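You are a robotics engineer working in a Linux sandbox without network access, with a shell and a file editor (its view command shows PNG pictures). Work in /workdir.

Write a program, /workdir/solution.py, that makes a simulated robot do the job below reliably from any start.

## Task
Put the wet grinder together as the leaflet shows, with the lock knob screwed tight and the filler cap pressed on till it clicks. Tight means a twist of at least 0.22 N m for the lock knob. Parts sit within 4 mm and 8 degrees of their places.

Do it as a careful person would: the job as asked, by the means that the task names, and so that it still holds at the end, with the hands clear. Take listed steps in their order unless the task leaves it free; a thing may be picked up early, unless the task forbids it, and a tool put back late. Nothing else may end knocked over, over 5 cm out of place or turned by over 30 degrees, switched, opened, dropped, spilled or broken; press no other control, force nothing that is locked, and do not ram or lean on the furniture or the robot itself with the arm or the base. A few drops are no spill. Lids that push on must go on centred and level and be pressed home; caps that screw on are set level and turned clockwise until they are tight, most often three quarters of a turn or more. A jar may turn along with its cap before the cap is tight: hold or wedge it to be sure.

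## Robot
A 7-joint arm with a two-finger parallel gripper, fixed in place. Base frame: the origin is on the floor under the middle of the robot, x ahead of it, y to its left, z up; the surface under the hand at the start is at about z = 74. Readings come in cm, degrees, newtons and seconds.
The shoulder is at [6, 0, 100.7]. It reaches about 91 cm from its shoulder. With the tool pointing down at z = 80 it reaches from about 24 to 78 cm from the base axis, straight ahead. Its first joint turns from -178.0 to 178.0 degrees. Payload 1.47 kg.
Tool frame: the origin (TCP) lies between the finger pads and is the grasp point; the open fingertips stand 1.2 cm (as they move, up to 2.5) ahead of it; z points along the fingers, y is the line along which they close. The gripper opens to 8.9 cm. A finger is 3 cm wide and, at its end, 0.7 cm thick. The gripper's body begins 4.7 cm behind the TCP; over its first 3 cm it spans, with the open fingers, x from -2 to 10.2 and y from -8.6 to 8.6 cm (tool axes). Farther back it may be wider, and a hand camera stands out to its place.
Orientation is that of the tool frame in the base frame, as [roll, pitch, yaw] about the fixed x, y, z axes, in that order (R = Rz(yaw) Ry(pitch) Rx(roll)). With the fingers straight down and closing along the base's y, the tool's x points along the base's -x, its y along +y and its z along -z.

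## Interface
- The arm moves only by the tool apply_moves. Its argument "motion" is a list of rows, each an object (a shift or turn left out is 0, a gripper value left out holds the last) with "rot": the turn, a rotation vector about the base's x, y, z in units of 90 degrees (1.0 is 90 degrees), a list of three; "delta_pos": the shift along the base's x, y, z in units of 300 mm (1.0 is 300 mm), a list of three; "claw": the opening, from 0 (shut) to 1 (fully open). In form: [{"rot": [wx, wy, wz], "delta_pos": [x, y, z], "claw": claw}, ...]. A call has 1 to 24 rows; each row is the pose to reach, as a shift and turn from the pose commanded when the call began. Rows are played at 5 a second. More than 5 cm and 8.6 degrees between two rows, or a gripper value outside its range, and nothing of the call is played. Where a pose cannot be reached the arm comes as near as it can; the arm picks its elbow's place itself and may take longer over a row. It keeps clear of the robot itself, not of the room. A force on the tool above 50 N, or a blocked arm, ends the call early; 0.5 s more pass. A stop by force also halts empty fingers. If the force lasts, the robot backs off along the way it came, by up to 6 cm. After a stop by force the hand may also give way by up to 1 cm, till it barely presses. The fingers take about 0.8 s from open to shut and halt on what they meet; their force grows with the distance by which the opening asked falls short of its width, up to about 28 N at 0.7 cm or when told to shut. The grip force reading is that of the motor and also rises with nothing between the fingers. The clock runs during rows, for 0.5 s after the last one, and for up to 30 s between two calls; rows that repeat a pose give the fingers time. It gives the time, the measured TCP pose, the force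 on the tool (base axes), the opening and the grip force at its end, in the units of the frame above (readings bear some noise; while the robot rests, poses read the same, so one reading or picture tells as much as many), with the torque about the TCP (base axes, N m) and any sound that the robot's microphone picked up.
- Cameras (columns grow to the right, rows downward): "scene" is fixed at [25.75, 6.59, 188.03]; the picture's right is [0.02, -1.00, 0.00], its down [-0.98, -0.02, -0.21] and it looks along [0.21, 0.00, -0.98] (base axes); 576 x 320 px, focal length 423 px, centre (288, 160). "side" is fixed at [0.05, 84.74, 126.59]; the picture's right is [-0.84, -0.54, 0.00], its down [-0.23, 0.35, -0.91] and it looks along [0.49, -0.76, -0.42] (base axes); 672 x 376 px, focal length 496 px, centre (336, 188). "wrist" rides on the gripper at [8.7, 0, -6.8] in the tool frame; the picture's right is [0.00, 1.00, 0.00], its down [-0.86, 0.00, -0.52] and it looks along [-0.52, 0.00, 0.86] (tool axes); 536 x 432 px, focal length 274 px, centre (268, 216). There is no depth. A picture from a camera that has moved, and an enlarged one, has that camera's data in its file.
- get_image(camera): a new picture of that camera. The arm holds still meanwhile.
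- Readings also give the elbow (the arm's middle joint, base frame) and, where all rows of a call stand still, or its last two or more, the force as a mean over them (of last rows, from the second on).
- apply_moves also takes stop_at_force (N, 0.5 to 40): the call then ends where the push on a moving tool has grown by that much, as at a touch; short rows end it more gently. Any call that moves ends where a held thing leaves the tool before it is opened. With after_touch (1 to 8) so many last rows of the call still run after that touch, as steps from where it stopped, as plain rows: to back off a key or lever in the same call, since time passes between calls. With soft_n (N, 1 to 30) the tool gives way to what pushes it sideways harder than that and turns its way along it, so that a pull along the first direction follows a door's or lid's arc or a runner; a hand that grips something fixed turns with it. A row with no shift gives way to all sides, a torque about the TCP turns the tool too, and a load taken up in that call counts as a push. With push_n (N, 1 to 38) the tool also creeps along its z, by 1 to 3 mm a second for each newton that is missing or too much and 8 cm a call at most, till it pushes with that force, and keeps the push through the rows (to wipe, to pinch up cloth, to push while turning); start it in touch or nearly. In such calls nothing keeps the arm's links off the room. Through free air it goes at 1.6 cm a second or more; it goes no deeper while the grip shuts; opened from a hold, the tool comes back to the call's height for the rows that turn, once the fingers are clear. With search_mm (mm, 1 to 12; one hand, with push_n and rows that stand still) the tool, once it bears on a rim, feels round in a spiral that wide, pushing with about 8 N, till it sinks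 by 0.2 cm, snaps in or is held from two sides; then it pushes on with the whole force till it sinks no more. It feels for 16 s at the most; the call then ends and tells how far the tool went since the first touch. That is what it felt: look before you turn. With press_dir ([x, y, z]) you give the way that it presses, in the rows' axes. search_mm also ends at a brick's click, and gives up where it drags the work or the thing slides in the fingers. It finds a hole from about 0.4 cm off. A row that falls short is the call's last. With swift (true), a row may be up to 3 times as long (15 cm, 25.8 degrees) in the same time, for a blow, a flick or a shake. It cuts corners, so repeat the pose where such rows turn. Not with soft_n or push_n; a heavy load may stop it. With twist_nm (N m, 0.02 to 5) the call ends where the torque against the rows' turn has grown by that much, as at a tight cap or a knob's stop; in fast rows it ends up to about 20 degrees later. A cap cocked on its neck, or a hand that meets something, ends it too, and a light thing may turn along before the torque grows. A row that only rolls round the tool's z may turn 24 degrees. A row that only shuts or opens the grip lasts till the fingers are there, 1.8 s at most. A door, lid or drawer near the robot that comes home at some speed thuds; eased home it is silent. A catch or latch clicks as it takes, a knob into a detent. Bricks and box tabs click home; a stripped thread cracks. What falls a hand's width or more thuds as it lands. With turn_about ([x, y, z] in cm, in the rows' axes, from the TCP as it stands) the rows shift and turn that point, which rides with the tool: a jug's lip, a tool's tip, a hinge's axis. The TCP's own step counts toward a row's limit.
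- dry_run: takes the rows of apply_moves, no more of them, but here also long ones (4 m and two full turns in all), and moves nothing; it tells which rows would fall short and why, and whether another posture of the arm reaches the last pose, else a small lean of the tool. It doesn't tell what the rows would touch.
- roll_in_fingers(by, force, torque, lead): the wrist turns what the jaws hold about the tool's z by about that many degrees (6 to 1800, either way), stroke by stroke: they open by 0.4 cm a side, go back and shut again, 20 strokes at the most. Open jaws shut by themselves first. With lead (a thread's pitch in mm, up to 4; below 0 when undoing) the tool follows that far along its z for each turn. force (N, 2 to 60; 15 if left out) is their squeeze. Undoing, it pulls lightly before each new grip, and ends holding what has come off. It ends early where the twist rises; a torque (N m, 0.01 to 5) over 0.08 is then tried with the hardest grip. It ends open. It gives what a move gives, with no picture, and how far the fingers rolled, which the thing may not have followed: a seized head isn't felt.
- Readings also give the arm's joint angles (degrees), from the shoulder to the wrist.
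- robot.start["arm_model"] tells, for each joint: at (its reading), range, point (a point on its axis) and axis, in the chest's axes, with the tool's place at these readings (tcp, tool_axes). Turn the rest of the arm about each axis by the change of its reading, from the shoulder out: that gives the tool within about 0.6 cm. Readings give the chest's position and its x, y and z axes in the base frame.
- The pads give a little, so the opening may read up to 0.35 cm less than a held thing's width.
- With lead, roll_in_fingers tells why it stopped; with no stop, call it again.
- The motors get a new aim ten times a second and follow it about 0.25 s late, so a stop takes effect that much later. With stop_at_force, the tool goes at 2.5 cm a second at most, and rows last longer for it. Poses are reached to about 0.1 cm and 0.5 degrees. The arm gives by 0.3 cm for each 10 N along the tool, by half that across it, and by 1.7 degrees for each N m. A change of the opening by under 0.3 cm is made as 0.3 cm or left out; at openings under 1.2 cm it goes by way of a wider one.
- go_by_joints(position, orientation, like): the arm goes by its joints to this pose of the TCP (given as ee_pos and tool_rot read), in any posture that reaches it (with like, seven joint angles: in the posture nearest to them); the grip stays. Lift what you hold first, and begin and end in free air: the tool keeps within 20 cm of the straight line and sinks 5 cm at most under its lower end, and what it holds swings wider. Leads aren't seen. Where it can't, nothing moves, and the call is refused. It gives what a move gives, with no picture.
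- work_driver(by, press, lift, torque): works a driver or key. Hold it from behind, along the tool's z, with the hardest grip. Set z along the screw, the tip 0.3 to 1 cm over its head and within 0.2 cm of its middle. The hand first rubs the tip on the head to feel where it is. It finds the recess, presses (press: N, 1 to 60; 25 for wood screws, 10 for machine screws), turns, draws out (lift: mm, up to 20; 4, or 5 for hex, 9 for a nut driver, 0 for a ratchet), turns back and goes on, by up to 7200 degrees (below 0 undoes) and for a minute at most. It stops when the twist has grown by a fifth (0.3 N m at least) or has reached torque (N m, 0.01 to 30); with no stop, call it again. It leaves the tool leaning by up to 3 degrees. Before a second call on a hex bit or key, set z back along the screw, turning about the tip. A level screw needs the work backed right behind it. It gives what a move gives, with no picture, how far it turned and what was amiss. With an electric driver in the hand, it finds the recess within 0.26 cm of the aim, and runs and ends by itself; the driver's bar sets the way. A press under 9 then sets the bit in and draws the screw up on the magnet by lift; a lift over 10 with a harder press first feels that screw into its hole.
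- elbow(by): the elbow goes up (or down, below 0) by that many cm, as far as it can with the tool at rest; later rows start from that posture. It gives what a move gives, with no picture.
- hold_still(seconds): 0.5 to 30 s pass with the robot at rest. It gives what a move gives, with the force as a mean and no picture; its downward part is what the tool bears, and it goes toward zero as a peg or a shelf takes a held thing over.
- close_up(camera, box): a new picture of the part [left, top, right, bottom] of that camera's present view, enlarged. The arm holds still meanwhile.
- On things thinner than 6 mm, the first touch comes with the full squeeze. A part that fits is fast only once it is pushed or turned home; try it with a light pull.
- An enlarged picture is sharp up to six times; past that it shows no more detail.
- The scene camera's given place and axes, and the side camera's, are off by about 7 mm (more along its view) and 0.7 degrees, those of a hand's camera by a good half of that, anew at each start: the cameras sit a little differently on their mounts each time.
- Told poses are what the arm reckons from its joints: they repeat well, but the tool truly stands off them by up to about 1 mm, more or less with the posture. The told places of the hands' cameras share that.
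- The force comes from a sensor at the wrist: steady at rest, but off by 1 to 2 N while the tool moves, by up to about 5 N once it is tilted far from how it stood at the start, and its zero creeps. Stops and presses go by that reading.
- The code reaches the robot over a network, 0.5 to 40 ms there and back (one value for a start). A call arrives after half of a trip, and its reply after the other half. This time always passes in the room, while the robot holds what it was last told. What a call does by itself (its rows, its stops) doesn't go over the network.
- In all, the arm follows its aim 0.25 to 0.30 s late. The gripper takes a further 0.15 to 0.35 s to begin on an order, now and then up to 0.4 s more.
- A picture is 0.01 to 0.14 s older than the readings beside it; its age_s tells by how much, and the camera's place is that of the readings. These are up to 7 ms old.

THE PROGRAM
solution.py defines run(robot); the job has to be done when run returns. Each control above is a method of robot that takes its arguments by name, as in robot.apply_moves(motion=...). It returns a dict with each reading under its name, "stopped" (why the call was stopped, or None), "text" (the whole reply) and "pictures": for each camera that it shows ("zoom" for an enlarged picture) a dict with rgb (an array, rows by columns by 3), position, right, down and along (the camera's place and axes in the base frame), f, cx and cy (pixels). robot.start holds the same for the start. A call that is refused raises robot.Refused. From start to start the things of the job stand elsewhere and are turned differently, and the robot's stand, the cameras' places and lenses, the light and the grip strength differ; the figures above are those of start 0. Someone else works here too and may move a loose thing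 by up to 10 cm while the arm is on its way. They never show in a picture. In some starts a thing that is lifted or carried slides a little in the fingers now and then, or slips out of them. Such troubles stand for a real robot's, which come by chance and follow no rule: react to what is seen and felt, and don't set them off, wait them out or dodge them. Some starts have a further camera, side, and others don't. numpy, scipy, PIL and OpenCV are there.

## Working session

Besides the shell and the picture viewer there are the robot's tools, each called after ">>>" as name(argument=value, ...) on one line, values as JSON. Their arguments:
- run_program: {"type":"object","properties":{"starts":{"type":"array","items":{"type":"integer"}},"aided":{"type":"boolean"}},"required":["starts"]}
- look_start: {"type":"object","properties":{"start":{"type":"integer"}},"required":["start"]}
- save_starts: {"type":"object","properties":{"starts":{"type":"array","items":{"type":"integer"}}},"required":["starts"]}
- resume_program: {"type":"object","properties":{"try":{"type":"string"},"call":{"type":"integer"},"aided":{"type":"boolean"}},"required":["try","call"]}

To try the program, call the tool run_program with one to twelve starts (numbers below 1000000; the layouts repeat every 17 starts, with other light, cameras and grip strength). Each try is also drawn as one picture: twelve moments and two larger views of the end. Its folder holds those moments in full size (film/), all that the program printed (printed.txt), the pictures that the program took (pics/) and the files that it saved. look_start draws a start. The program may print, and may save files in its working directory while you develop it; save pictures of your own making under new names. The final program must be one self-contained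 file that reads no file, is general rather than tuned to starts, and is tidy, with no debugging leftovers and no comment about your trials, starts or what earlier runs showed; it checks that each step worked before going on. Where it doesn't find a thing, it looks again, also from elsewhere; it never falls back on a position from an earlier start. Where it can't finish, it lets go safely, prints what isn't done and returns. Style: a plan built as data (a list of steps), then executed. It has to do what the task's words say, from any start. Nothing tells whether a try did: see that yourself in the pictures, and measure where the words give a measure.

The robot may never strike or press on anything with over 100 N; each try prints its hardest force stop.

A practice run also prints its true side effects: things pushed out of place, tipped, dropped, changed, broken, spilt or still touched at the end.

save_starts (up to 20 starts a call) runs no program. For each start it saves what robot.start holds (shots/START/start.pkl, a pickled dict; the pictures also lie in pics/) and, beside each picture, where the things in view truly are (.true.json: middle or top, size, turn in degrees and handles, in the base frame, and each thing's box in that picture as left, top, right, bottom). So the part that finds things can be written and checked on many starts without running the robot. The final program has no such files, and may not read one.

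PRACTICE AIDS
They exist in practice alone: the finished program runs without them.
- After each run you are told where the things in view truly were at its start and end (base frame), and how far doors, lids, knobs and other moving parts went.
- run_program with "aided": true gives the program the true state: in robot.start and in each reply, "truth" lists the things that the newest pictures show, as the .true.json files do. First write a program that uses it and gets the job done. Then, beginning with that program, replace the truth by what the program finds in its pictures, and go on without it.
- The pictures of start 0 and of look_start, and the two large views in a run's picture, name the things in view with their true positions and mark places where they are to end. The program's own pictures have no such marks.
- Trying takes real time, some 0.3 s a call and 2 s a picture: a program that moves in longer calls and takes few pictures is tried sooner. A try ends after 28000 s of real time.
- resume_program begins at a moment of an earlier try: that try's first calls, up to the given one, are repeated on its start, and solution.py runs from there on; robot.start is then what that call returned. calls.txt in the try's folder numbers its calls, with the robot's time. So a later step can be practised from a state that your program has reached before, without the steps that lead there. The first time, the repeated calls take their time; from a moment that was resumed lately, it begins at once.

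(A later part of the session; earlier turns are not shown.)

View /workdir/dev/m1.png

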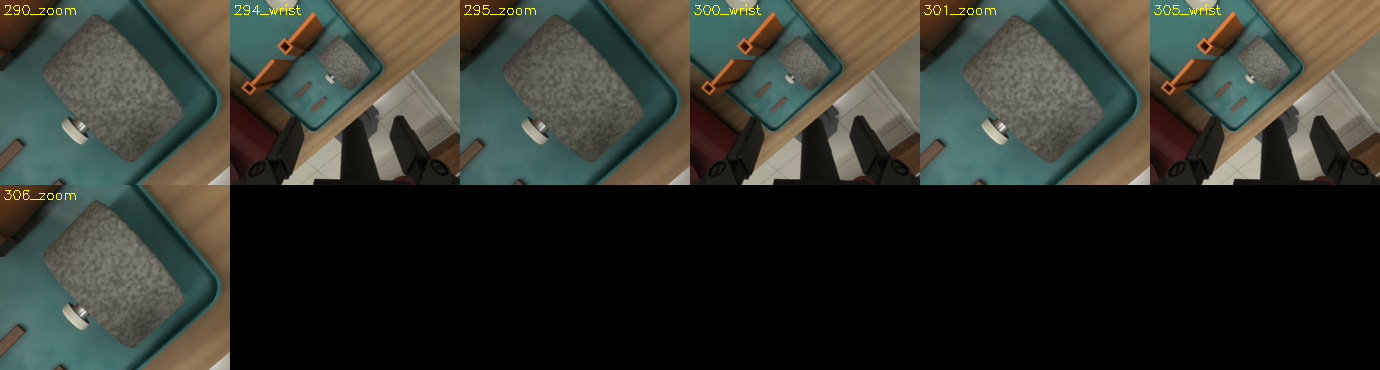

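```bash
cd /workdir/dev; cat src/a_geo.py src/b_shapes.py
```

```text
"""Put the wet grinder together as its leaflet shows.

Every part is found with the wrist camera by fitting its outline, picked with a grip that is
checked against a height map of the table, lowered onto its seat under a force guard and
looked at again once it is released.  Lengths are in cm, angles in degrees; a pose is a 4x4 matrix.
"""
from contextlib import suppress
from copy import copy
from dataclasses import dataclass
from itertools import product
from typing import Callable, Optional

import cv2
import numpy as np
from numpy.linalg import inv, norm
from scipy.spatial.transform import Rotation

TABLE = 74.0
SHOULDER = np.array([6.0, 0.0, 100.7])
LEAST_STRETCH, FULL_STRETCH = 14.0, 63.5
FULL_OPENING = 8.89
UP = np.array([0.0, 0.0, 1.0])


class Trouble(Exception):
    """Something did not work out; the step may be tried again."""


# ---------------------------------------------------------------- poses

def rigid(place, rotation):
    pose = np.eye(4)
    pose[:3, :3], pose[:3, 3] = rotation.as_matrix(), place
    return pose


def frame(place=(0, 0, 0), yaw=0.0, pitch=0.0, roll=0.0):
    return rigid(place, Rotation.from_euler('xyz', [roll, pitch, yaw], degrees=True))


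def nudge(change):
    """The pose given by a shift and a rotation vector."""
    return rigid(change[:3], Rotation.from_rotvec(np.radians(change[3:6])))


def turn_between(start, goal):
    return np.degrees(Rotation.from_matrix(goal[:3, :3] @ start[:3, :3].T).as_rotvec())


def mapped(pose, points):
    return np.asarray(points, float) @ pose[:3, :3].T + pose[:3, 3]


def shifted(pose, shift):
    return frame(shift) @ pose


def lifted(pose, height):
    return shifted(pose, height * UP)


def swung(pose, pivot, turn):
    """The pose after a rotation (as a vector) about a point."""
    return nudge([*pivot, *turn]) @ shifted(pose, -np.asarray(pivot))


def wrap(angle):
    return (angle + 180.0) % 360.0 - 180.0


def direction(angle):
    return np.array([np.cos(np.radians(angle)), np.sin(np.radians(angle)), 0.0])


def angle_of(vector):
    return np.degrees(np.arctan2(vector[1], vector[0]))


def yaw_of(pose):
    return wrap(angle_of(pose[:, 1]) - 90.0)


def bearing(place):
    return angle_of(place - SHOULDER)


def distance(pose, other):
    return norm(pose[:3, 3] - other[:3, 3])


def apart(pose, other):
    """The distance as seen from above."""
    return norm(pose[:2, 3] - other[:2, 3])


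def hand(place, heading, pitch=0.0):
    """A tool pose with the fingers down.  The camera looks toward heading; pitch lowers it."""
    return frame(place, heading, 180.0 - pitch)


def fingertip(opening):
    """How far the fingertips stand ahead of the TCP."""
    return np.sqrt(5.5 ** 2 - (opening / 2 - 0.9) ** 2) - 3.0


# ---------------------------------------------------------------- shapes
# An outline is an array of points with their tangents, as seen from an eye in the thing's frame.

def arc(radius, z, count=36, span=(0, 360), lobes=0.0):
    a = np.radians(span[0] + (span[1] - span[0]) * (np.arange(count) + 0.5) / count)
    outward, along = np.c_[np.cos(a), np.sin(a), 0 * a], np.c_[-np.sin(a), np.cos(a), 0 * a]
    r = (radius + lobes * np.cos(6 * a))[:, None]
    return np.c_[r * outward + z * UP, r * along - 6 * lobes * np.sin(6 * a)[:, None] * outward]


def stroke(start, end, count=5, inset=0.15):
    start, run = np.array(start, float), np.subtract(end, start)
    share = np.linspace(inset, 1 - inset, count)[:, None]
    return np.c_[start + share * run, np.tile(run, (count, 1))]


def rectangle(half_x, half_y, z, middle=(0, 0), count=5, inset=0.18):
    corners = [(middle[0] + i * half_x, middle[1] + j * half_y, z)
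               for i, j in ((1, 1), (-1, 1), (-1, -1), (1, -1))]
    return np.vstack([stroke(corners[k - 1], corners[k], count, inset) for k in range(4)])


def near_side(radius, eye, share=1.0):
    """The span of angles of an upright cylinder that an eye sees."""
    half = share * np.degrees(np.arccos(min(1.0, radius / max(norm(eye[:2]), 1e-6))))
    return angle_of(eye) - half, angle_of(eye) + half


def flanks(radius, top, bottom, eye, count=3, foot=0):
    """The sides of an upright cylinder, and the near arc of its foot, where the eye sees them."""
    if norm(eye[:2]) < radius + 0.15 * abs(eye[2]):
        return np.zeros((0, 6))
    span = near_side(radius, eye)
    sides = [stroke(radius * direction(a) + top * UP, radius * direction(a) + bottom * UP, count)
             for a in span]
    return np.vstack(sides + [arc(radius, bottom, foot, span)] if foot else sides)


def ring_outline(eye):
    return np.vstack([arc(2.66, 0), arc(1.11, 0, 18), flanks(2.67, 0, -1.2, eye, 2, 10)])


def drum_outline(eye):
    return np.vstack([arc(1.327, 0, 24), arc(0.908, 0, 24), arc(10.1, 2.4, 24)])


def washer_outline(eye):
    return np.vstack([arc(1.373, 0), arc(0.889, 0, 24)])


def holder_outline(eye):
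    pegs = [rectangle(0.387, 0.387, -1.347, (x, 0), 2, 0.3) for x in (-3.6, 3.6)]
    prongs = [rectangle(0.2, 0.244, -1.9, (x, y), 1, 0.5) for x in (-1.094, 1.094) for y in (-3.25, 3.25)]
    return np.vstack([rectangle(1.636, 1.636, 0, count=7), arc(0.642, 0, 10), *pegs, *prongs])


def barrel(radius, low, high, eye, count):
    """The silhouette of an upright cylinder, and the whole rim of an end that is well in view."""
    left, right = near_side(radius, eye)
    edges = [stroke(radius * direction(a) + low * UP, radius * direction(a) + high * UP, int(2.5 * (high - low)) + 1)
             for a in (left, right)]
    for end, beyond in ((low, low - eye[2]), (high, eye[2] - high)):
        if beyond > 0:
            edges.append(arc(radius - 0.06, end, count, (right, left + 360)))
        if not 0 < beyond < 0.3 * norm(eye[:2]):
            edges.append(arc(radius - 0.07, end, count, near_side(radius, eye, 0.85)))
    return edges


def stone_outline(eye):
    """The axle lies along x, with the button toward -x."""
    eye = eye[[1, 2, 0]]
    edges = barrel(3.8, -2.0, 2.0, eye, 16)
    if eye[2] < 0.38 * norm(eye[:2]) - 3.3:
        edges += barrel(0.9, -3.55, -3.0, eye, 8)
    return np.vstack(edges)[:, [2, 0, 1, 5, 3, 4]]


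def flat_stone_outline(eye):
    """A stone that lies with its button up; the origin is the middle of the upper face."""
    return np.vstack([arc(3.74, 0), arc(0.87, 1.53, 14), flanks(3.8, -0.2, -3.95, eye, 3, 10)])


def wiper_outline(eye):
    """The origin is the top of the sleeve; the blade lies along x."""
    edges = [stroke((0.8, y, -0.1), (5.6, y, -0.1), 8) for y in (-0.233, 0.233)]
    edges += [rectangle(0.74, 0.74, 0, count=4), rectangle(0.469, 0.469, 0, count=3),
              stroke((5.58, -0.15, -0.1), (5.58, 0.15, -0.1), 6)]
    if eye[0] < -4:
        edges += [stroke((-0.74, y, -2.6), (-0.74, y, -4.3), 4, 0.08) for y in (-0.74, 0.74)]
        edges += [stroke((-0.74, -0.74, -4.3), (-0.74, 0.74, -4.3), 10)]
    if eye[0] > 7:
        edges += [stroke((5.58, y, -0.1), (5.58, y, -6.6), 5) for y in (-0.233, 0.233)]
        edges += [stroke((5.58, -0.15, z), (5.58, 0.15, z), 4) for z in (-0.1, -6.6)]
    return np.vstack(edges)


def plate_outline(eye):
    return np.vstack([arc(2.841, -1.189), arc(1.141, 0, 24), arc(0.449, 0, 18)])


def spring_outline(eye):
    """From above, both sides of the top turn; from the side, only the silhouette, as all turns look alike."""
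    def wire(turn, side):
        across = np.cross(turn[:, 3:], eye - turn[:, :3])
        return np.c_[turn[:, :3] + side * 0.14 * across / norm(across, axis=1, keepdims=True), turn[:, 3:]]
    sides, (left, right) = flanks(0.86, -0.3, -1.6, eye, 5), near_side(0.86, eye)
    if not len(sides):
        return np.vstack([wire(arc(0.72, -0.24, 24), side) for side in (1, -1)])
    return np.vstack([sides, wire(arc(0.72, -0.24, 14, (right, left + 360)), 1),
                      wire(arc(0.72, -1.6, 12, (left, right)), 1)])


def knob_outline(eye):
    return np.vstack([arc(1.9, -0.17, 42, lobes=0.075), arc(1.71, 0, 36, lobes=0.065),
                      flanks(1.9, -0.3, -2.2, eye, 2, 10)])


def lid_outline(eye):
    return np.vstack([arc(2.5, 0), arc(2.187, 0), arc(10.6, -7.0, 24)])


def cap_outline(eye):
    return np.vstack([arc(2.8, -0.1, 48), flanks(2.81, -0.2, -1.4, eye, 2, 14)])


def tray_outline(eye):
    return rectangle(20.92, 9.92, 1.2, count=14, inset=0.1)


def grinder_outline(eye):
    """The origin is on the table under the spindle; the motor lies toward x."""
    sides = [stroke((-9.5, y, z), (19, y, z), 16, 0) for y in (-11.03, 11.03) for z in [6.7 if eye[1] / y < 1 else 1]]
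    return np.vstack([*sides, stroke((-10.9, -11, 6.7), (-10.9, 11, 6.7), 12), arc(0.85, 17, 10),
                      stroke((20.2, -8, 13), (20.2, 8, 13), 10), stroke((12.3, -8, 7.4), (12.3, 8, 7.4), 12)])


def stud_outline(eye):
    """The origin is the tip of the spindle."""
    return np.vstack([arc(0.3, 0, 24), flanks(0.4, -0.3, -2.5, eye, 5)])


def post(radius, top, bottom=None, count=24):
    ends = (top,) if bottom is None else (top, bottom)
    return np.vstack([arc(radius, z, count)[:, :3] for z in ends])


def block(xs, ys, zs, spacing=1.0):
    """Points on the faces of a box."""
    axes = [np.linspace(a, b, int(abs(b - a) / spacing) + 2) for a, b in (xs, ys, zs)]
    points = np.stack(np.meshgrid(*axes), -1).reshape(-1, 3)
    return points[((points == points.min(0)) | (points == points.max(0))).any(1)]


def wall(inner, outer, top, bottom, count=36):
    rims = np.stack([arc(r, z, count)[:, :3] for r in (inner, outer) for z in (top, bottom)], 1)
    return [np.vstack([rims[k - 1], rims[k]]) for k in range(count)]


def hue_between(low, high, least_saturation):
    return lambda hue, saturation, value: ((hue - low) % 360 < (high - low) % 360) & (saturation > least_saturation)


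def neutral(low, high, most_saturation=0.42):
    """Greys, with the value given relative to the picture's median."""
    return lambda hue, saturation, value: (saturation < most_saturation) & (value > low) & (value < high)


@dataclass(frozen=True)
class Grip:
    """The fingertips reach depth below the origin, which lies offset toward the camera on the pads."""
    depth: float
    pitch: float = 0.0
    offset: float = 0.0
    heading: float = 0.0
    roll: float = 0.0


@dataclass(frozen=True, eq=False)
class Kind:
    outline: Callable
    colour: Callable
    face: np.ndarray            # points that show the colour
    solids: list                # convex point sets that enclose it
    height: float               # of the origin above what it stands on
    size: float                 # the radius of a close picture
    period: float = 0.0         # it looks the same after this turn; 0 if it is round
    width: float = 0.0          # between the fingers
    gap: float = 1.2            # the fingers open by this much more
    grips: tuple = ()
    step: float = 0.2           # of the grid on which it is sought
    twins: tuple = ()           # poses, in its own frame, that are easily mistaken for it
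    perch: float = 0.0          # it stands this much lower when it is off its peg
    tilt: float = 0.0           # it may lie askew by about this much
    clutter: float = 0.0        # things on it hide patches of its colour of this radius
    least: float = 0.2          # the merit below which a match is taken for chance
    swings: bool = False        # its weight hangs beside the grip
    slide: tuple = (1.8, 0.6)   # how far it may slide down and sideways in the fingers
    berth: float = 2.0          # the clearance with which it is carried

    @property
    def slack(self):
        """How far off its pose may be where it stands."""
        return 0.5, 0.5, 0.3, self.tilt, self.tilt, 4

    def tool(self, grip):
        """The pose of the tool in the part's frame."""
        tips = frame(roll=grip.roll) @ hand(-grip.depth * UP, grip.heading, grip.pitch)
        return tips @ frame((-grip.offset, 0, -fingertip(self.width)))

    def alike(self):
        """The turns that leave it looking the same."""
        return [frame(yaw=a) for a in np.arange(0, 360, self.period or 6)]


def leaning(depth, low_corner):
    """Upright and leaning grips whose lowest finger corner stays above the depth low_corner."""
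    grips = [Grip(depth)]
    for pitch in (-10, -20, -30, 15, 30):
        dip = 0.75 * np.sin(np.radians(abs(pitch)))
        grips.append(Grip(min(depth, low_corner - dip), pitch, 0.8 * np.sign(pitch)))
    return tuple(grips)


RED, ORANGE, TEAL = hue_between(335, 14, 0.35), hue_between(8, 35, 0.62), hue_between(150, 205, 0.3)
DARK, GREY, PALE = neutral(0.0, 1.0), neutral(0.25, 1.8, 0.35), neutral(0.85, 9.0)

RING = Kind(ring_outline, DARK, post(1.9, 0, count=8), [post(2.7, 0, -1.2)], 1.2, 3.6, width=5.3, gap=0.7,
            grips=(Grip(0.8, 39, 1.15),))
DRUM = Kind(drum_outline, PALE, post(1.12, 0, count=8),
            [post(1.1, 0), post(9.8, -6.5), *wall(10.0, 10.25, 2.4, -8.4), *(post(r, -8.4) for r in (2, 4.5, 7))],
            8.4, 2.6, width=2.7, gap=1.5, grips=(Grip(4.14, -27, -0.08),), step=0.25, least=0.38, slide=(3.6, 0.6))
WASHER = Kind(washer_outline, PALE, post(1.13, 0, count=8), [post(1.38, 0, -0.5)], 1.3, 2.3, width=2.77,
              grips=leaning(0.6, 0.9) + (Grip(0.38), Grip(0.34, -6, -1.0), Grip(0.3, -14, -1.1)), perch=0.8, least=0.3)
HOLDER = Kind(holder_outline, PALE, post(1.15, 0, count=8),
              [block((-1.64, 1.64), (-1.64, 1.64), (0, -5.9)), post(1.92, -0.9),
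               block((-4, 4), (-0.45, 0.45), (-1.35, -5.9)), block((-1.35, 1.35), (-3.5, 3.5), (-1.9, -5.9))],
              5.9, 4.8, 180, width=3.84, gap=0.9, grips=(Grip(1.6),))
STONE = Kind(stone_outline, GREY, np.vstack([arc(3.8, end, 6, (30, 150)) for end in (-1.6, 0, 1.6)])[:, [2, 0, 1]],
             [post(3.8, 2.1, -2.2)[:, [2, 0, 1]], post(0.9, -2.2, -3.55, 8)[:, [2, 0, 1]]], 3.85, 5.4, 360,
             width=7.58, gap=0.6, step=0.3, twins=(frame(yaw=180),), least=0.14, swings=True,
             grips=tuple(Grip(*way, roll) for way in ((0.8, 0, -0.8, 0), (0.6, 0, 0.8, 180)) for roll in (-6, 6)))
FLAT_STONE = Kind(flat_stone_outline, GREY, post(2.5, 0, count=8), [post(3.8, 0, -4.3), post(0.9, 1.55)], 4.9, 5.4,
                  width=7.58, grips=leaning(2.5, 2.9) + (Grip(1.4),), step=0.3, perch=0.6, tilt=6.0, least=0.25,
                  swings=True)
WIPER = Kind(wiper_outline, ORANGE, post(0.62, 0, count=8),
             [block((-0.74, 0.74), (-0.74, 0.74), (0, -4.3)), block((0.7, 5.6), (-0.25, 0.25), (0, -6.6))],
             6.6, 6.0, 360, width=1.48, gap=1.1, step=0.15, swings=True, slide=(2.4, 1.3), berth=5.0,
             twins=tuple(frame(yaw=a) for a in (90, 180, 270)),
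             grips=(Grip(2.3, -10, 0.6), Grip(2.3, 0, 0.6), Grip(2.0, -15, 0.4),
                    Grip(2.3, 0, -0.6, 180), Grip(2.0, -15, -0.6, 180)))
PLATE = Kind(plate_outline, PALE, post(2.0, -1.19, count=8), [post(1.15, 0), post(2.85, -1.19, -1.7)], 1.7, 3.8,
             width=2.33, grips=leaning(0.95, 1.0))
SPRING = Kind(spring_outline, neutral(0.5, 9.0), post(0.75, -0.1, count=8), [post(0.9, 0, -1.8)], 1.8, 2.2,
              width=1.8, gap=0.9, grips=leaning(1.3, 1.55) + (Grip(0.75),), step=0.12)
KNOB = Kind(knob_outline, DARK, post(1.0, 0, count=8), [post(1.98, 0, -2.3)], 2.3, 3.0, 60, width=3.8, gap=1.4,
            grips=leaning(1.3, 1.9))
LID = Kind(lid_outline, neutral(0.9, 9.0, 0.5), post(2.35, 0, count=8),
           [post(2.5, 0), post(5.5, -1.5), post(8.0, -2.5), post(10.75, -4.0, -7.8, 48)], 7.8, 3.8, width=5.04,
           grips=leaning(1.1, 1.35), step=0.25, least=0.25)
CAP = Kind(cap_outline, RED, post(1.8, 0, count=8), [post(2.82, 0, -1.4)], 1.4, 3.8, width=5.62,
           grips=leaning(1.0, 1.22))
TRAY = Kind(tray_outline, TEAL, post(7.0, 0.4, count=12),
            [block((-21, 21), (y, y * 0.94), (0, 1.3), 50) for y in (-10, 10)]
            + [block((x, x * 0.97), (-10, 10), (0, 1.3), 50) for x in (-21, 21)], 0.0, 24.0, 180, step=0.8,
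            clutter=2.0)
GRINDER = Kind(grinder_outline, RED, block((-8, 18), (-8, 8), (7.4, 7.4), 9),
               [block((-11.2, 21), (-11.2, 11.2), (0, 7.4), 50), block((12, 20.8), (-8.8, 8.8), (0, 15), 50),
                post(0.85, 18.3), post(0.4, 23.3)], 0.0, 24.0, 360, step=0.8, twins=(frame((9.8, 0, 0), 180),))
STUD = Kind(stud_outline, PALE, post(0.12, 0, count=4), [], 23.3, 2.0, step=0.06)

TRAY_FLOOR = block((-21, 21), (-10, 10), (0, 0.4), 50)
WIPER_POST = block((-0.8, 0.8), (-0.8, 0.8), (0, 5.4))
# The leaflet leans behind the tray; the hand keeps out of this wedge, given in the tray's frame.
LEAFLET = [block((21 + z / 1.9, 48), (-34, 24), (0, z + 2), 99) for z in range(0, 28, 2)]
```

```bash
cd /workdir/dev; cat src/c_vision.py src/d_arm.py
```

```text
# ---------------------------------------------------------------- seeing

def camera_of(picture):
    axes = np.array([picture['right'], picture['down'], picture['along']], float).T
    return rigid(picture['position'], Rotation.from_matrix(axes))


def evened(rgb):
    """A picture with less light and shade, so that its colours count for more."""
    value = cv2.GaussianBlur(rgb, (0, 0), 1.0).max(2, keepdims=True)
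    return 255 * rgb / np.sqrt((value + 15) * np.median(value))


def vivid(rgb):
    """A picture with most of its grey taken out, so that only coloured things make strong edges."""
    return 1.3 * (rgb - 0.9 * rgb.min(2, keepdims=True))


class View:
    """A picture with the pose of its camera and, for the wrist camera, of the fingers."""

    def __init__(self, picture, camera, tool=None, opening=0.0):
        self.rgb = picture['rgb'].astype(np.float32)
        self.smooth = cv2.GaussianBlur(self.rgb, (0, 0), 1.0)
        self.size = np.array(self.rgb.shape[1::-1])
        self.focal, self.middle = picture['f'], np.array([picture['cx'], picture['cy']]) - 0.5
        self.camera, self.tool, self.opening = camera, tool, opening

    def toned(self, tone):
        view = copy(self)
        view.rgb = tone(self.rgb).astype(np.float32)
        view.smooth = cv2.GaussianBlur(view.rgb, (0, 0), 1.0)
        return view

    def project(self, points, camera=None):
        local = mapped(inv(self.camera if camera is None else camera), points)
        return self.middle + self.focal * local[..., :2] / np.maximum(local[..., 2:], 0.1)

    def scale(self, point):
        """Pixels per cm at a point."""
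        return self.focal / max(mapped(inv(self.camera), point)[2], 1.0)

    def inside(self, pixels):
        return ((pixels > 3) & (pixels < self.size - 4)).all(-1)

    def shows(self, points):
        """Which points lie in the picture and are not behind a finger."""
        shown = self.inside(self.project(points))
        if self.tool is not None:
            eye, points = (mapped(inv(self.tool), p) for p in (self.camera[:3, 3], points))
            for x in (1.55, 0.5, -0.5, -1.55):
                share = (eye[0] - x) / np.maximum(eye[0] - points[:, 0], 1e-6)
                crossing = eye + share[:, None] * (points - eye)
                beside, behind = abs(crossing[:, 1]) - self.opening / 2, fingertip(self.opening) - crossing[:, 2]
                shown &= ~((share < 1) & (behind > 0) & (beside > 0.08) & (beside < np.maximum(1.4, behind - 1.5)))
        return shown

    def outline(self, kind, pose):
        return kind.outline(mapped(inv(pose), self.camera[:3, 3]))

    def trace(self, points, tangents):
        """Pixels of points on an outline, and the unit normals there."""
        pixels = self.project(points)
        along = self.project(points + 1e-3 * tangents) - pixels
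        along /= norm(along, axis=-1, keepdims=True) + 1e-12
        return pixels, along[..., ::-1] * (-1, 1)

    def sample(self, image, pixels):
        column, row = np.moveaxis(np.clip(np.rint(pixels), 0, self.size - 1).astype(int), -1, 0)
        return image[row, column] * self.inside(pixels)

    def mask(self, colour, spread):
        hue, saturation, value = cv2.split(cv2.cvtColor(self.smooth / 255, cv2.COLOR_RGB2HSV))
        mask = colour(hue, saturation, value / np.median(value)).astype(np.uint8)
        return cv2.dilate(mask, np.ones((2 * int(spread + 0.5) + 1,) * 2, np.uint8))

    def edge_field(self, blur):
        """Each pixel's edge normal at twice its angle, as a complex number that nears 1 at strong edges."""
        image = cv2.GaussianBlur(self.rgb, (0, 0), blur)
        slope = cv2.Sobel(image, cv2.CV_32F, 1, 0) + 1j * cv2.Sobel(image, cv2.CV_32F, 0, 1)
        field = (slope ** 2).sum(2) * (blur * 2.5 / 8) ** 2
        contrast = np.sqrt(abs(field)) + 1e-6
        return field / contrast / (contrast + 25.0)

    def match(self, kind, pose, reach):
        """The outline's points in view, the edges found near them, their normals, and which were found."""
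        outline = self.outline(kind, pose)
        outline = outline[self.shows(mapped(pose, outline[:, :3]))]
        pixels, normals = self.trace(mapped(pose, outline[:, :3]), outline[:, 3:] @ pose[:3, :3].T)
        if not len(pixels):
            return outline[:, :3], pixels, normals, np.zeros(0, bool)
        span = max(reach * self.scale(pose[:3, 3]), 1.5)
        offsets = np.arange(-span - 1.5, span + 1.6, 0.5)
        probes = pixels[:, None] + offsets[:, None] * normals[:, None]
        along = (normals[:, ::-1] * (1, -1))[:, None]
        profile = np.mean([cv2.remap(self.smooth, (probes + k * along).astype(np.float32), None, cv2.INTER_LINEAR,
                                     borderMode=cv2.BORDER_REPLICATE) for k in (-3, -1.5, 0, 1.5, 3)], 0)
        slope = norm(profile[:, 2:] - profile[:, :-2], axis=2)
        before, here, after, offsets = slope[:, :-2], slope[:, 1:-1], slope[:, 2:], offsets[2:-2]
        merit = ((here >= after) & (here > before)) * here * np.exp(-(offsets / span) ** 2)
        best = np.arange(len(merit)), merit.argmax(1)
        offset = offsets[best[1]] + 0.25 * (before - after)[best] / np.minimum((before - 2 * here + after)[best], -1e-6)
        return outline[:, :3], pixels + offset[:, None] * normals, normals, merit[best] > 2.0


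def search(view, kind, turns, places, step, coloured=False, count=1):
    """The (score, pose) pairs, among these turns and places, where the kind's outline best meets edges."""
    def colour_share(turn, places):
        if not coloured:
            return np.ones(len(places))
        return view.sample(mask, view.project(places[:, None] + mapped(turn, kind.face))).mean(1)

    places = places[view.shows(places)]
    if not len(places):
        return []
    middle = np.median(places, 0)
    blur, spread = view.scale(middle) * (0.5 * step + np.array([0, kind.clutter]))
    field, mask = view.edge_field(max(blur, 0.7)), coloured and view.mask(kind.colour, spread)
    places = places[colour_share(turns[0], places) > 0.55]
    scores, found = np.zeros((len(turns), len(places))), []
    tiles = np.rint((places - middle)[:, :2] / max(8.0, kind.size)) @ (1, 1000)
    for tile, (row, turn) in product(np.unique(tiles), enumerate(turns)):
        near = places[tiles == tile]
        outline = view.outline(kind, shifted(turn, near.mean(0)))
        pixels, normals = view.trace(near[:, None] + mapped(turn, outline[:, :3]), mapped(turn, outline[:, 3:]))
        agreement = (view.sample(field, pixels) * (normals[..., 0] - 1j * normals[..., 1]) ** 2).real.sum(1)
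        shown = np.maximum(view.inside(pixels).sum(1), 0.7 * len(outline))
        scores[row, tiles == tile] = agreement / shown * colour_share(turn, near) ** 2
    while len(found) < count and scores.max(initial=0) > 0:
        turn, place = np.unravel_index(scores.argmax(), scores.shape)
        found.append((scores[turn, place], shifted(turns[turn], places[place])))
        scores[:, norm(places - places[place], axis=1) < 0.6 * kind.size] = 0
    return found


def fit(views, kind, pose, slack, reach=0.2, mount_slack=(0,) * 6, seeds=None):
    """Move the pose, and the camera's mount if allowed, till the outline lies on the edges in all views.

    The slacks tell how far each of three shifts and three turns is expected to be off; seeds tell where
    each view alone shows the thing.  Gives the pose, the share of the outline that met an edge in the
    worst view, and the change of the mount.
    """
    slack = np.r_[slack, mount_slack].astype(float)
    basis, change = np.diag(slack)[slack > 0], np.zeros((slack > 0).sum())

    def state(change):
        return pose @ nudge((change @ basis)[:6]), nudge((change @ basis)[6:])

    def misses(change):
        thing, mount = state(change)
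        return [((view.project(mapped(thing, points), view.camera @ mount) - edges) * normals).sum(1)
                / view.scale(thing[:3, 3]) for view, (points, edges, normals, _) in zip(views, matches)]

    for span in (reach, 0.6 * reach, max(0.35 * reach, 0.05), max(0.2 * reach, 0.04)):
        thing, mount = state(change)
        seeds = seeds or [view.camera @ inv(view.camera @ mount) @ thing for view in views]
        matches, seeds = [view.match(kind, seed, span) for view, seed in zip(views, seeds)], None
        found = np.concatenate([match[3] for match in matches])
        for _ in range(3):
            miss = np.concatenate(misses(change))
            slope = np.array([np.concatenate(misses(change + 1e-3 * e)) - miss for e in np.eye(len(change))]) / 1e-3
            weight = found / (1 + (3 * miss / span) ** 2) / 0.05 ** 2
            change -= np.linalg.solve(slope * weight @ slope.T + np.eye(len(change)), slope @ (weight * miss) + change)
    thing, mount = state(change)
    shares = [((abs(miss) < max(0.035, 1 / view.scale(thing[:3, 3]))) & match[3]).sum() / max(len(miss), 20)
              for view, match, miss in zip(views, matches, misses(change))]
    return thing, min(shares), mount


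def likeness(view, kind, pose, coloured=False):
    """How well a view's edges run along the outline of a thing at this pose, from 0 to 1."""
    place = pose[:3, 3]
    found = search(view, kind, [shifted(pose, -place)], place[None], 0.05, coloured)
    return found[0][0] if found else 0.0


def grid(middle, span, step):
    """A level square of points."""
    ticks = np.arange(-int(span / step), int(span / step) + 1) * step
    return middle + np.stack(np.meshgrid(ticks, ticks, 0), -1).reshape(-1, 3)


def refind(view, kind, pose, span, slack, yaw_span=0.0):
    """Look for a thing close to where it is expected; gives its pose and the quality of the fit."""
    step = max(span / 12, 0.06)
    turn = shifted(pose, -pose[:3, 3])
    turns = [frame(yaw=a) @ turn for a in (np.arange(-yaw_span, yaw_span + 1, 3.0) if kind.period else [0])]
    for _, start in search(view, kind, turns, grid(pose[:3, 3], span, step), step):
        return fit([view], kind, start, slack, 1.5 * step + 0.05)[:2]
    return pose, 0.0


def refind_askew(view, kind, ground):
    """Look for a disc with one side propped up, over a point of the ground; gives its pose and the quality."""
    found = []
    for tilt, side in product((10, 18, 26, 34), range(0, 360, 30)):
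        turn = nudge([0, 0, 0, *tilt * direction(side)])
        middle = ground - mapped(turn, np.vstack(kind.solids))[:, 2].min() * UP
        found += search(view, kind, [turn], grid(middle, 1.2, 0.12), 0.12)
    fits = [fit([view], kind, start, (0.3, 0.3, 0.3, 4, 4, 0))[:2]
            for _, start in sorted(found, key=lambda match: -match[0])[:4]]
    return max(fits, key=lambda match: match[1] * likeness(view, kind, match[0]), default=(None, 0.0))


# ---------------------------------------------------------------- room for the hand

class HeightMap:
    """The height of whatever stands on the table, with every solid widened by a margin."""
    CORNER, CELL, CELLS = np.array([-25.0, -100.0]), 0.1, (2000, 1350)

    def __init__(self, solids, margin, table):
        self.heights = np.full(self.CELLS, table, np.float32)
        for solid in sorted(solids, key=lambda points: points[:, 2].max()):
            hull, top = cv2.convexHull(self.cells(solid)), float(solid[:, 2].max())
            cv2.fillConvexPoly(self.heights, hull, top)
            cv2.polylines(self.heights, [hull], True, top, max(1, round(2 * margin / self.CELL)))

    def cells(self, points):
        cells = np.rint((points[..., :2] - self.CORNER) / self.CELL)
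        return np.clip(cells, 0, np.array(self.CELLS[::-1]) - 1).astype(np.int32)

    def under(self, points):
        cells = self.cells(points)
        return self.heights[cells[..., 1], cells[..., 0]]

    def gap(self, pose, points):
        points = mapped(pose, points)
        return (points[:, 2] - self.under(points)).min()


def finger_points(opening, spacing):
    y, tip = opening / 2, fingertip(opening)
    link = [block((-0.9, 0.9), (y + 1.2 + s, y + 1.9 + s), (tip - 3.7 - 1.15 * s,) * 2, spacing)
            for s in np.arange(0, 2.9, 0.4)]
    finger = np.vstack([block((-1.55, 1.55), (y, y + 0.7), (tip, tip - 1.15), spacing),
                        block((-1.55, 1.55), (y, y + 1.35), (tip - 1.15, tip - 4.3), spacing), *link])
    return np.vstack([finger, finger * (1, -1, 1)])


HAND_POINTS = np.vstack([
    block((-2.0, 2.8), (-5, 5), (-4.7, -8), 0.8), block((-3.0, 3.3), (-5, 5), (-8.3, -15), 1.0),
    block((-5.7, -3.3), (-1.7, 1.7), (-8.3, -12.3), 0.8), block((-6, 6), (-6, 6), (-17, -29), 2.0),
    mapped(frame((9.3, 0, -8.6), pitch=-31), block(*[(-1.3, 1.3)] * 3, 0.8)),
    mapped(frame((5.8, 0, -11.0), pitch=-30), block((-2.8, 2.8), (-0.6, 0.6), (-0.5, 0.5), 0.8))])


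def wrist_turn(pose):
    """Roughly the angle of the last joint at a tool pose."""
    return wrap(180.0 + bearing(pose[:3, 3]) - yaw_of(pose))


def stretch(pose):
    """How far the wrist is from the shoulder at a tool pose: in all, and outward."""
    place, along = pose[:3, 3], pose[:3, 2]
    outward = direction(bearing(place - 24.7 * along))
    across = outward - (outward @ along) * along
    wrist = place - 24.7 * along - 7.6 * across / norm(across) - SHOULDER
    return norm(wrist), wrist @ outward


def reachable(pose, spare=0.0):
    in_all, outward = stretch(pose)
    return in_all < FULL_STRETCH + spare and outward > LEAST_STRETCH - 4 * spare


def comfortable(pose):
    return reachable(pose) and abs(wrist_turn(pose)) < (150 if pose[2, 2] < -0.97 else 135)


def blend(start, goal, wound=None):
    """A straight move as a function of its share, and its turn, the way round that the last joint allows."""
    wound = wrist_turn(start) if wound is None else wound
    first, last = yaw_of(start), yaw_of(goal)
    needed = wound - wrist_turn(goal) + wrap(bearing(goal[:3, 3]) - bearing(start[:3, 3]))
    spin = needed + wrap(last - first - needed)
    lean = turn_between(frame(yaw=-first) @ start, frame(yaw=-last) @ goal)

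    def at(share):
        pose = frame(yaw=first + share * spin) @ nudge([0, 0, 0, *share * lean]) @ frame(yaw=-first) @ start
        pose[:3, 3] = start[:3, 3] + share * (goal[:3, 3] - start[:3, 3])
        return pose
    return at, abs(spin) + norm(lean)


# ---------------------------------------------------------------- the arm

class Arm:
    def __init__(self, robot):
        self.robot, self.state, self.sounds = robot, robot.start, ''
        self.wrist = robot.start['pictures']['wrist']
        self.lens = inv(self.tool) @ camera_of(self.wrist)      # the camera in the tool's frame
        self.aim = self.tool                                    # the pose last commanded
        self.holding = None                                     # the width of what the fingers hold
        self.wary = False                                       # things may not be where they are thought to be

    @property
    def tool(self):
        roll, pitch, yaw = self.state['tool_rot']
        return frame(self.state['ee_pos'], yaw, pitch, roll)

    @property
    def opening(self):
        return self.state['width']

    def call(self, control, aim=None, **arguments):
        """Work one of the robot's controls, which is to end at aim; tells whether it was stopped early."""
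        try:
            self.state = getattr(self.robot, control)(**arguments)
        except self.robot.Refused as refusal:
            raise Trouble(f'{control} was refused: {refusal}')
        stopped = self.state['stopped'] or ''
        self.aim = self.tool if aim is None or stopped or 'out of reach' in self.state['text'] else aim
        self.sounds += self.state['text'].partition('heard')[2].partition('\n')[0]
        if self.holding and ('left the tool' in stopped or self.opening < 0.8 * self.holding):
            self.holding = None
            raise Trouble('it slipped out of the fingers')
        return bool(stopped)

    def play(self, poses, **options):
        rows = [{'delta_pos': ((pose[:3, 3] - self.aim[:3, 3]) / 30).tolist(),
                 'rot': (turn_between(self.aim, pose) / 90).tolist()} for pose in poses]
        return self.call('apply_moves', poses[-1], motion=rows, **options)

    def move(self, goal, speed=3.5):
        """Go straight through free air to a pose, by at most speed cm a row, starting and ending softly."""
        at, turn = blend(self.aim, goal, self.state['joint angles'][6])
        rows = int(1.5 * max(distance(self.aim, goal) / speed, turn / 8.0, 1.5)) + 1
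        if rows > 23:
            self.move(at(0.5), speed)
            return self.move(goal, speed)
        path = [at(s * s * (3 - 2 * s)) for s in np.arange(rows + 1) / rows]
        if self.play(path[1:] + [goal], **({'stop_at_force': 12} if self.wary else {})):
            raise Trouble(f'the arm was stopped: {self.state["stopped"]}')
        missed = distance(self.tool, goal)
        if missed > 1.0 or norm(self.state['force'][:2]) > 11:
            nearest = np.argmin([distance(pose, self.aim) + norm(turn_between(pose, self.aim)) for pose in path])
            self.play(path[nearest::-1])
            self.aim = self.tool
            raise Trouble('the arm fell short of its aim or touched something')
        if missed > 0.2 or norm(turn_between(self.tool, goal)) > 0.8:
            self.aim = self.tool

    def unwind(self, goal):
        """Go to a pose in free air with the elbow up and the wrist untwisted."""
        self.call('go_by_joints', position=goal[:3, 3].tolist(),
                  orientation=Rotation.from_matrix(goal[:3, :3]).as_euler('xyz', degrees=True).tolist(),
                  like=[float(bearing(goal[:3, 3])), 0, 0, 100, 0, 85, float(wrist_turn(goal))])
        if distance(self.tool, goal) > 1.2:
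            raise Trouble('the arm fell short of its aim')

    def creep(self, goal, step=0.25, force=None):
        """Go straight to a pose in even steps; tells whether the force guard stopped it."""
        back = (self.aim - goal)[:3, 3]
        rows = int(norm(back) / step) + 1
        poses = [shifted(goal, back * (1 - k / rows)) for k in range(1, rows + 1)]
        guard = {'stop_at_force': force} if force else {}
        return any(self.play(poses[first:first + 24], **guard) for first in range(0, rows, 24))

    def settle(self, goal):
        """Come down onto a pose from just above it, taking out the sideways error on the way."""
        self.creep(lifted(goal, 0.35), 0.3)
        self.aim = shifted(self.aim, (self.tool - self.aim)[:3, 3] * (1, 1, 0))
        self.creep(goal, 0.2)

    def feel(self, force):
        """Push down, feeling round for the way in."""
        self.call('apply_moves', motion=[{}] * 2, push_n=force, search_mm=3, press_dir=[0, 0, -1])

    def roll(self, angle, step, sink=0.0, **options):
        """Turn about the upright, clockwise below 0; tells whether the turn was stopped."""
        rows, place = int(abs(angle) / step) + 1, self.aim[:3, 3]
        return self.call('apply_moves', lifted(swung(self.aim, place, angle * UP), -sink), **options, motion=[
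            {'rot': [0, 0, angle / 90 * k / rows], 'delta_pos': [0, 0, -sink / 30 * k / rows]}
            for k in range(1, rows + 1)])

    def grip(self, opening):
        self.holding = None
        self.call('apply_moves', self.aim, motion=[{'claw': float(np.clip(opening / FULL_OPENING, 0, 1))}] * 2)

    def look(self, point=None, radius=0.0):
        """A wrist picture: the whole view, or enlarged round a point."""
        if point is None:
            picture = self.robot.get_image(camera='wrist')['pictures']['wrist']
        else:
            size = np.array(self.wrist['rgb'].shape[1::-1])
            local = mapped(inv(self.tool @ self.lens), point)
            scale = self.wrist['f'] / max(local[2], 1.0)
            half = size / 2 * np.clip(2 * radius * scale / size[1], 1 / 6, 1)
            middle = np.clip((self.wrist['cx'], self.wrist['cy']) + scale * local[:2], half, size - half)
            box = np.clip([middle - half, middle + half], 0, size).ravel().tolist()
            picture = self.robot.close_up(camera='wrist', box=box)['pictures']['zoom']
        return View(picture, self.tool @ self.lens, self.tool, self.opening)
```

```bash
cd /workdir/dev; cat src/e_bench.py src/g_run.py
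```

```text
# ---------------------------------------------------------------- the bench: what stands where

@dataclass(eq=False)
class Thing:
    name: str
    kind: Kind
    pose: Optional[np.ndarray] = None       # where it was last seen
    seated: bool = False
    disturbed: bool = False                 # it no longer lies as it was laid out

    @property
    def place(self):
        return self.pose[:3, 3]

    @property
    def guises(self):
        """The kinds as which it is sought: a stone that has gone astray may have toppled."""
        return STONES if self.kind in STONES and self.pose is not None else (self.kind,)


LARGE, STONES = (TRAY, GRINDER, DRUM, LID), (STONE, FLAT_STONE)
DISCS = (RING, WASHER, PLATE)       # these are also sought leaning on something
FOOT = SHOULDER * (1, 1, 0) + TABLE * UP

# Turn of the hand, pitch, and where the spindle's tip then stands in the camera's frame.
CALIBRATION_VIEWS = [(0, 0, (0, 0, 16)), (60, -30, (-8, 0, 14)), (120, 0, (0, 0, 16)), (0, -25, (0, -8, 22)),
                     (-60, -30, (8, 0, 14)), (-120, 0, (0, 2.5, 15)), (0, 20, (0, -7, 14)), (0, 0, (0, -6, 13))]


def at_ease(angle):
    """A tool pose high above everything, toward a bearing."""
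    return hand(SHOULDER + 35 * direction(angle) + 17 * UP, angle + 180, -15)


def wide_lookouts(angle):
    """Places from which to look for a large thing: each a point, a height, a radius and a heading."""
    return [(FOOT + far * direction(angle + a), 48, 45, None)
            for far, a in ((50, 5), (55, 25), (45, -20), (45, 50), (60, 0), (65, 35), (50, -50), (55, 75))]


class Bench:
    def __init__(self, robot, parts):
        self.robot, self.arm, self.table = robot, Arm(robot), TABLE
        self.tray, self.grinder, self.parts = Thing('tray', TRAY), Thing('grinder', GRINDER), parts
        self.spindle = Thing('spindle', STUD)
        self.clearing = Thing('clearing', FLAT_STONE)       # a spot of open table
        self.posts, self.mistaken, self.vacated = [], [], None
        self.load, self.held = None, None       # the part in the fingers and its pose in the tool's frame

    # Moving about.

    def heights(self, margin, without=None):
        solids = [mapped(thing.pose, solid) for thing in self.known(self.load, without) for solid in thing.kind.solids]
        solids += [mapped(post, WIPER_POST) for post in self.posts if not without or apart(post, without.pose) > 1]
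        if self.tray.pose is not None:
            solids += [mapped(self.tray.pose, solid) for solid in (TRAY_FLOOR, *LEAFLET)]
        return HeightMap(solids, margin, self.table)

    def level(self, kind, places):
        """How high the origin of a loose thing is when it stands at these places."""
        if kind in (TRAY, GRINDER) or self.spindle.pose is None:
            return kind.height + self.table
        solids = [mapped(self.tray.pose, TRAY_FLOOR), *(mapped(self.grinder.pose, s) for s in GRINDER.solids[:2])]
        solids += [mapped(drum.pose, DRUM.solids[1]) for drum in self.parts if drum.kind is DRUM and drum.seated]
        return kind.height + HeightMap(solids, 0, self.table).under(places)

    def bulk(self):
        """Points on the hand and on what it holds, in the tool's frame."""
        points = [HAND_POINTS, finger_points(self.arm.opening, 1.0)]
        return np.vstack(points + [mapped(self.held, solid) for solid in (self.load.kind.solids if self.load else [])])

    def route(self, goal):
        """The poses by which to go up, across and down to a goal: the lowest way clear of everything."""
        start, bulk = self.arm.tool, self.bulk()
        spare = 0.8 if reachable(start, 0.8) else 4.0

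        def ascent(pose, level):
            """The poses by which to rise from a pose to a level, drawing in where the arm is too short."""
            top = lifted(pose, max(0.0, level - pose[2, 3]))
            straight = drawn_in = top
            while stretch(straight)[0] > FULL_STRETCH and straight[2, 3] > pose[2, 3] + 0.5:
                straight = lifted(straight, -0.5)
            for _ in range(40):
                if stretch(drawn_in)[0] < FULL_STRETCH:
                    break
                drawn_in = shifted(drawn_in, -direction(bearing(top[:3, 3])))
            return [straight, drawn_in]

        def free(first, last):
            at, turn = blend(first, last)
            if apart(first, last) < 0.01 and turn < 0.1:
                return True
            shares = np.linspace(0, 1, int(max(distance(first, last), turn / 4)) + 2)
            return all(reachable(pose, spare) and room.gap(pose, bulk) > margin for pose in map(at, shares))

        for margin in np.array([1, 0.5, 0.2]) * (self.load.kind if self.load else Kind).berth:
            room = self.heights(margin)
            for level in np.arange(min(start[2, 3], goal[2, 3]), 126.0, 1.5):
                route = [start, *ascent(start, level), *ascent(goal, level)[::-1], goal]
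                if all(free(*leg) for leg in zip(route, route[1:])):
                    return [last for first, last in zip(route, route[1:]) if not np.allclose(first, last, atol=1e-3)]
        raise Trouble('there is no clear way for the hand')

    def travel(self, goal, speed=3.5):
        for pose in self.route(goal):
            self.arm.move(pose, speed)

    def sighting(self, point, tool, sight):
        """The tool pose, turned like this one, from which a point stands at sight in the camera's frame."""
        return shifted(tool, point - mapped(tool @ self.arm.lens, sight))

    def look_down(self, point, height, facing=None):
        """Bring the camera over a point, if possible with the picture's top or bottom toward facing."""
        room, bulk, options = self.heights(2.0), self.bulk(), []
        easy = bearing(point) + 180
        headings = [(abs(turn) / 40, easy + turn) for turn in range(-120, 121, 30)]
        headings += [] if facing is None else [(-6, facing), (-6, facing + 180)]
        for (cost, heading), pitch, rise, back in product(headings, (-18, -28), (0, 4, 8, 14), (0, 5, 10, 20)):
            eye = point + (height + rise) * UP - back * direction(bearing(point))
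            cost += rise + 1.5 * back + (pitch if height > 40 else -pitch) / 10
            options.append((cost, self.sighting(eye, hand(eye, heading, pitch), 0 * UP)))
        for _, tool in sorted(options, key=lambda option: option[0]):
            if comfortable(tool) and room.gap(tool, bulk) > 2.0:
                return self.travel(tool)
        raise Trouble('there is no place to look from')

    # Finding things.

    def propped(self, view, kind, place, quality):
        """The pose and quality of a thing that leans at a place, if that fits clearly better than a level one."""
        if kind in DISCS and 0.25 < quality < 0.8:
            pose, better = refind_askew(view, kind, np.r_[place[:2], self.level(kind, place) - kind.height])
            if better > max(quality + 0.15, 0.8):
                return pose, better
        return None

    def candidates(self, view, kind, around, span, known=(), astray=False):
        """The likeliest (merit, pose) pairs for a thing of this kind in a view."""
        places, found, large = grid(around, span, kind.step), [], kind in LARGE
        places[:, 2] = self.level(kind, places)
        view = view.toned(evened) if kind is GRINDER else view
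        for other in known:
            if not large and other.kind not in LARGE:
                places = places[norm((places - other.place)[:, :2], axis=1) > 1.8]
        turns = [frame(yaw=a) for a in np.arange(0, kind.period or 1, 4 if large else 8)]
        for _, pose in search(view, kind, turns, places, kind.step, True, 4 if large else 6):
            for start in [pose, *(pose @ twin for twin in kind.twins)]:
                if large:
                    fitted, merit, _ = fit([view], kind, start, (1, 1, 1, 0, 0, 5 * bool(kind.period)), 2 * kind.step)
                else:
                    fitted, merit = refind(view, kind, start, 5 * kind.step, kind.slack, 9)
                    if astray:
                        fitted, merit = self.propped(view, kind, fitted[:3, 3], merit) or (fitted, merit)
                    merit *= 1.0 if (abs(inv(self.tray.pose) @ fitted)[:2, 3] < (21, 10)).all() else 0.75
                merit *= likeness(view, kind, fitted, coloured=kind is STONE)
                found.append((merit, lifted(fitted, (pose - fitted)[2, 3])))
        return found

    def known(self, *without):
        return [thing for thing in (self.tray, self.grinder, *self.parts)
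                if thing.pose is not None and thing not in without]

    def vacant(self, kind, pose, others):
        """Whether a thing of this kind could stand at a pose, given where the others are."""
        if any(other is kind and distance(pose, wrong) < 1.8 for other, wrong in self.mistaken):
            return False
        if kind is not WIPER and any(apart(pose, post) < 1.5 for post in self.posts):
            return False
        if kind in (DRUM, LID):
            return all(apart(pose, other.pose) > (18 if other.kind in (DRUM, LID) else 10)
                       for other in others if other.kind in LARGE and not other.seated)
        return kind in LARGE or all(distance(pose, other.pose) > 1.8 for other in others if other.kind not in LARGE)

    def identify(self, view, things, around, span):
        """Give each of these things the best free match that the view has; gives those that got none."""
        astray = all(thing.pose is not None for thing in things)
        offers = [(merit, pose, kind) for kind in dict.fromkeys(kind for thing in things for kind in thing.guises)
                  for merit, pose in self.candidates(view, kind, around, span, self.known(*things), astray)
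                  if merit > kind.least]
        missing = list(things)
        for _, pose, kind in sorted(offers, key=lambda offer: (offer[2] in (DRUM, LID, SPRING), -offer[0])):
            thing = next((thing for thing in missing if kind in thing.guises), None)
            if thing and self.vacant(kind, pose, self.known(*missing)):
                thing.disturbed |= thing.pose is not None and (kind is FLAT_STONE or apart(pose, thing.pose) > 1.5)
                thing.kind, thing.pose = kind, pose
                missing.remove(thing)
        return missing

    def find(self, things, lookouts):
        """Look down from one place after another till all these things are found."""
        for point, height, radius, facing in lookouts:
            with suppress(Trouble):
                self.look_down(point, height, facing)
            things = self.identify(self.arm.look(point, radius), things, point, 1.3 * radius)
            if not things:
                return
        raise Trouble('not found: ' + ', '.join(thing.name for thing in things))

    def find_tray(self, lookouts):
        """The tray's x is made to point away from the robot, toward the leaflet."""
        self.find([self.tray], lookouts)
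        if self.tray.pose[:3, 0] @ direction(bearing(self.tray.place)) < 0:
            self.tray.pose = self.tray.pose @ frame(yaw=180)

    def survey(self):
        """Take up an easy posture, find everything, and learn how the camera sits on the hand."""
        picture = self.robot.get_image(camera='scene')['pictures']['scene']
        view = View(picture, camera_of(picture))
        shown = [offer for kind in (GRINDER, TRAY) for offer in sorted(
            self.candidates(view, kind, FOOT, 75), key=lambda offer: -offer[0])[:1] if offer[0] > 0.1]
        angle = bearing(shown[0][1][:3, 3]) if shown else 0.0
        self.arm.unwind(at_ease(angle))
        self.find([self.grinder], wide_lookouts(angle))
        angle = bearing(self.grinder.place)
        self.find_tray(wide_lookouts(angle - 20))
        self.find([part for part in self.parts if part.kind in LARGE], wide_lookouts(angle))
        self.calibrate()
        self.find_tray([(self.tray.place, 46, 36, yaw_of(self.tray.pose) + 90)] + wide_lookouts(angle - 20))
        self.find([part for part in self.parts if part.kind not in LARGE], self.lookouts())
        self.posts = [lifted(part.pose, self.table - part.place[2]) for part in self.parts if part.kind is WIPER]
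        self.vacated = next(lifted(part.pose, self.table - part.place[2]) for part in self.parts if part.kind is DRUM)

    def choose_clearing(self, part):
        """Of the table that the drum has left free, the spot farthest from everything but this part."""
        spots = [shifted(self.vacated, 4 * direction(angle)) for angle in range(0, 360, 45)]
        self.clearing.pose = max(spots, key=lambda spot: min(apart(spot, other.pose) for other in self.known(part)))

    def lookouts(self):
        """Places from which to look for a small part: over the tray, then round about it."""
        across, tray = yaw_of(self.tray.pose) + 90, self.tray.pose
        return ([(self.tray.place, 35, 23, across)]
                + [(mapped(tray, (x, 0, 0)), 28, 14, facing) for facing in (across, None) for x in (-12, 11)]
                + [(mapped(tray, (x, y, 0)), 27, 20, None) for x, y in product((0, -16, 13), (-14, 14))])

    def calibrate(self):
        """Look at the spindle's tip from all sides: that tells its place and the camera's mount."""
        arm = self.arm
        for aside in (0, 8, -8):
            with suppress(Trouble):
                self.find([self.grinder], [(mapped(self.grinder.pose, (3, aside, 0)), 45, 30, None)])
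            tip, views, seeds = self.grinder.pose @ frame(STUD.height * UP), [], []
            for turn, pitch, sight in CALIBRATION_VIEWS:
                tool = hand(0 * UP, bearing(tip[:3, 3]) + 180 + turn, pitch)
                tools = [self.sighting(tip[:3, 3], tool, np.multiply(sight, near)) for near in (1, 0.92, 0.84)]
                for tool in list(filter(comfortable, tools))[:1]:
                    with suppress(Trouble):
                        self.travel(tool)
                    view = arm.look(tip[:3, 3], STUD.size)
                    seed, quality = refind(view, STUD, tip, 1.2, (0.3, 0.3, 0.1, 0, 0, 0))
                    if quality > 0.6:
                        views, seeds = views + [view], seeds + [seed]
                        tip = np.mean(seeds, 0)
            if len(views) >= 5:
                tip, quality, mount = fit(views, STUD, tip, (1, 1, 1, 0, 0, 0), 0.15, (0.4,) * 3 + (0.5,) * 3, seeds)
                if quality > 0.4:
                    arm.lens, self.table = arm.lens @ mount, tip[2, 3] - STUD.height
                    self.spindle.pose, self.grinder.pose = tip, tip @ frame(-STUD.height * UP)
                    return
        raise Trouble('the spindle could not be measured')

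    def track(self, view, around):
        """Notice loose parts that are no longer where they were; gives those not found again."""
        astray = []
        for part in self.parts:
            if not part.seated and part.pose is not None and view.shows(part.place[None])[0]:
                pose, quality = refind(view, part.kind, part.pose, 0.5, part.kind.slack)
                if quality * likeness(view, part.kind, pose) < 0.12:
                    astray.append(part)
        return self.identify(view, astray, around, 22) if astray else []

    def in_drum(self, pose):
        return any(part.kind is DRUM and part.seated and apart(pose, part.pose) < 10 for part in self.parts)

    def grounded(self, kind, pose):
        """The pose, kept at a height that the surface under it allows."""
        level = self.level(kind, pose[:3, 3])
        if kind.perch and self.in_drum(pose):
            return lifted(pose, level - kind.perch - pose[2, 3])
        return lifted(pose, np.clip(pose[2, 3], level - kind.perch - 0.15, level + 0.15) - pose[2, 3])

    def measure(self, view, part):
        """Take a loose part's pose from a close picture; tells whether that shows it."""
        kind, pose = part.kind, part.pose
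        if kind in DISCS:
            pose = self.grounded(kind, frame(part.place))
        starts = [pose, *(pose @ twin for twin in kind.twins)]
        for span in (0.8, 2.0):
            pose, quality = max((refind(view, kind, start, span, kind.slack, 6) for start in starts),
                                key=lambda found: found[1] * likeness(view, kind, found[0]))
            if quality > 0.55:
                break
        if askew := self.propped(view, kind, part.place, quality):
            part.pose, quality = askew
        elif quality > 0.55:
            part.pose = self.grounded(kind, pose)
        return quality > 0.55

    def locate(self, part):
        """Measure a loose part from straight above; gives the close picture of it."""
        self.mistaken = []
        for _ in range(6):
            above = part.place
            elsewhere = wide_lookouts(bearing(self.grinder.place)) if part.kind in LARGE else self.lookouts()
            with suppress(Trouble):
                self.look_down(above, 19)
            if part in self.track(self.arm.look(), above):
                self.find([part], [(above, 36, 28, None)] + elsewhere)
            if norm(part.place - above) > 2.5:
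                continue
            view = self.arm.look(part.place, part.kind.size)
            if self.measure(view, part):
                return view
            self.mistaken.append((part.kind, part.pose))
            self.find([part], elsewhere)
        raise Trouble('it could not be measured')




def run(robot):
    fitter, undone = Fitter(robot), list(PLAN)
    try:
        while undone:
            fitter.carry_out(undone[0])
            undone.pop(0)
    except Trouble as trouble:
        print(f'Giving up: {trouble}.  Not done: ' + ', '.join(f'{step.action} {step.part}' for step in undone))
    try:
        fitter.stand_clear()
    except Trouble as trouble:
        print(f'The hand could not be drawn back: {trouble}')
```

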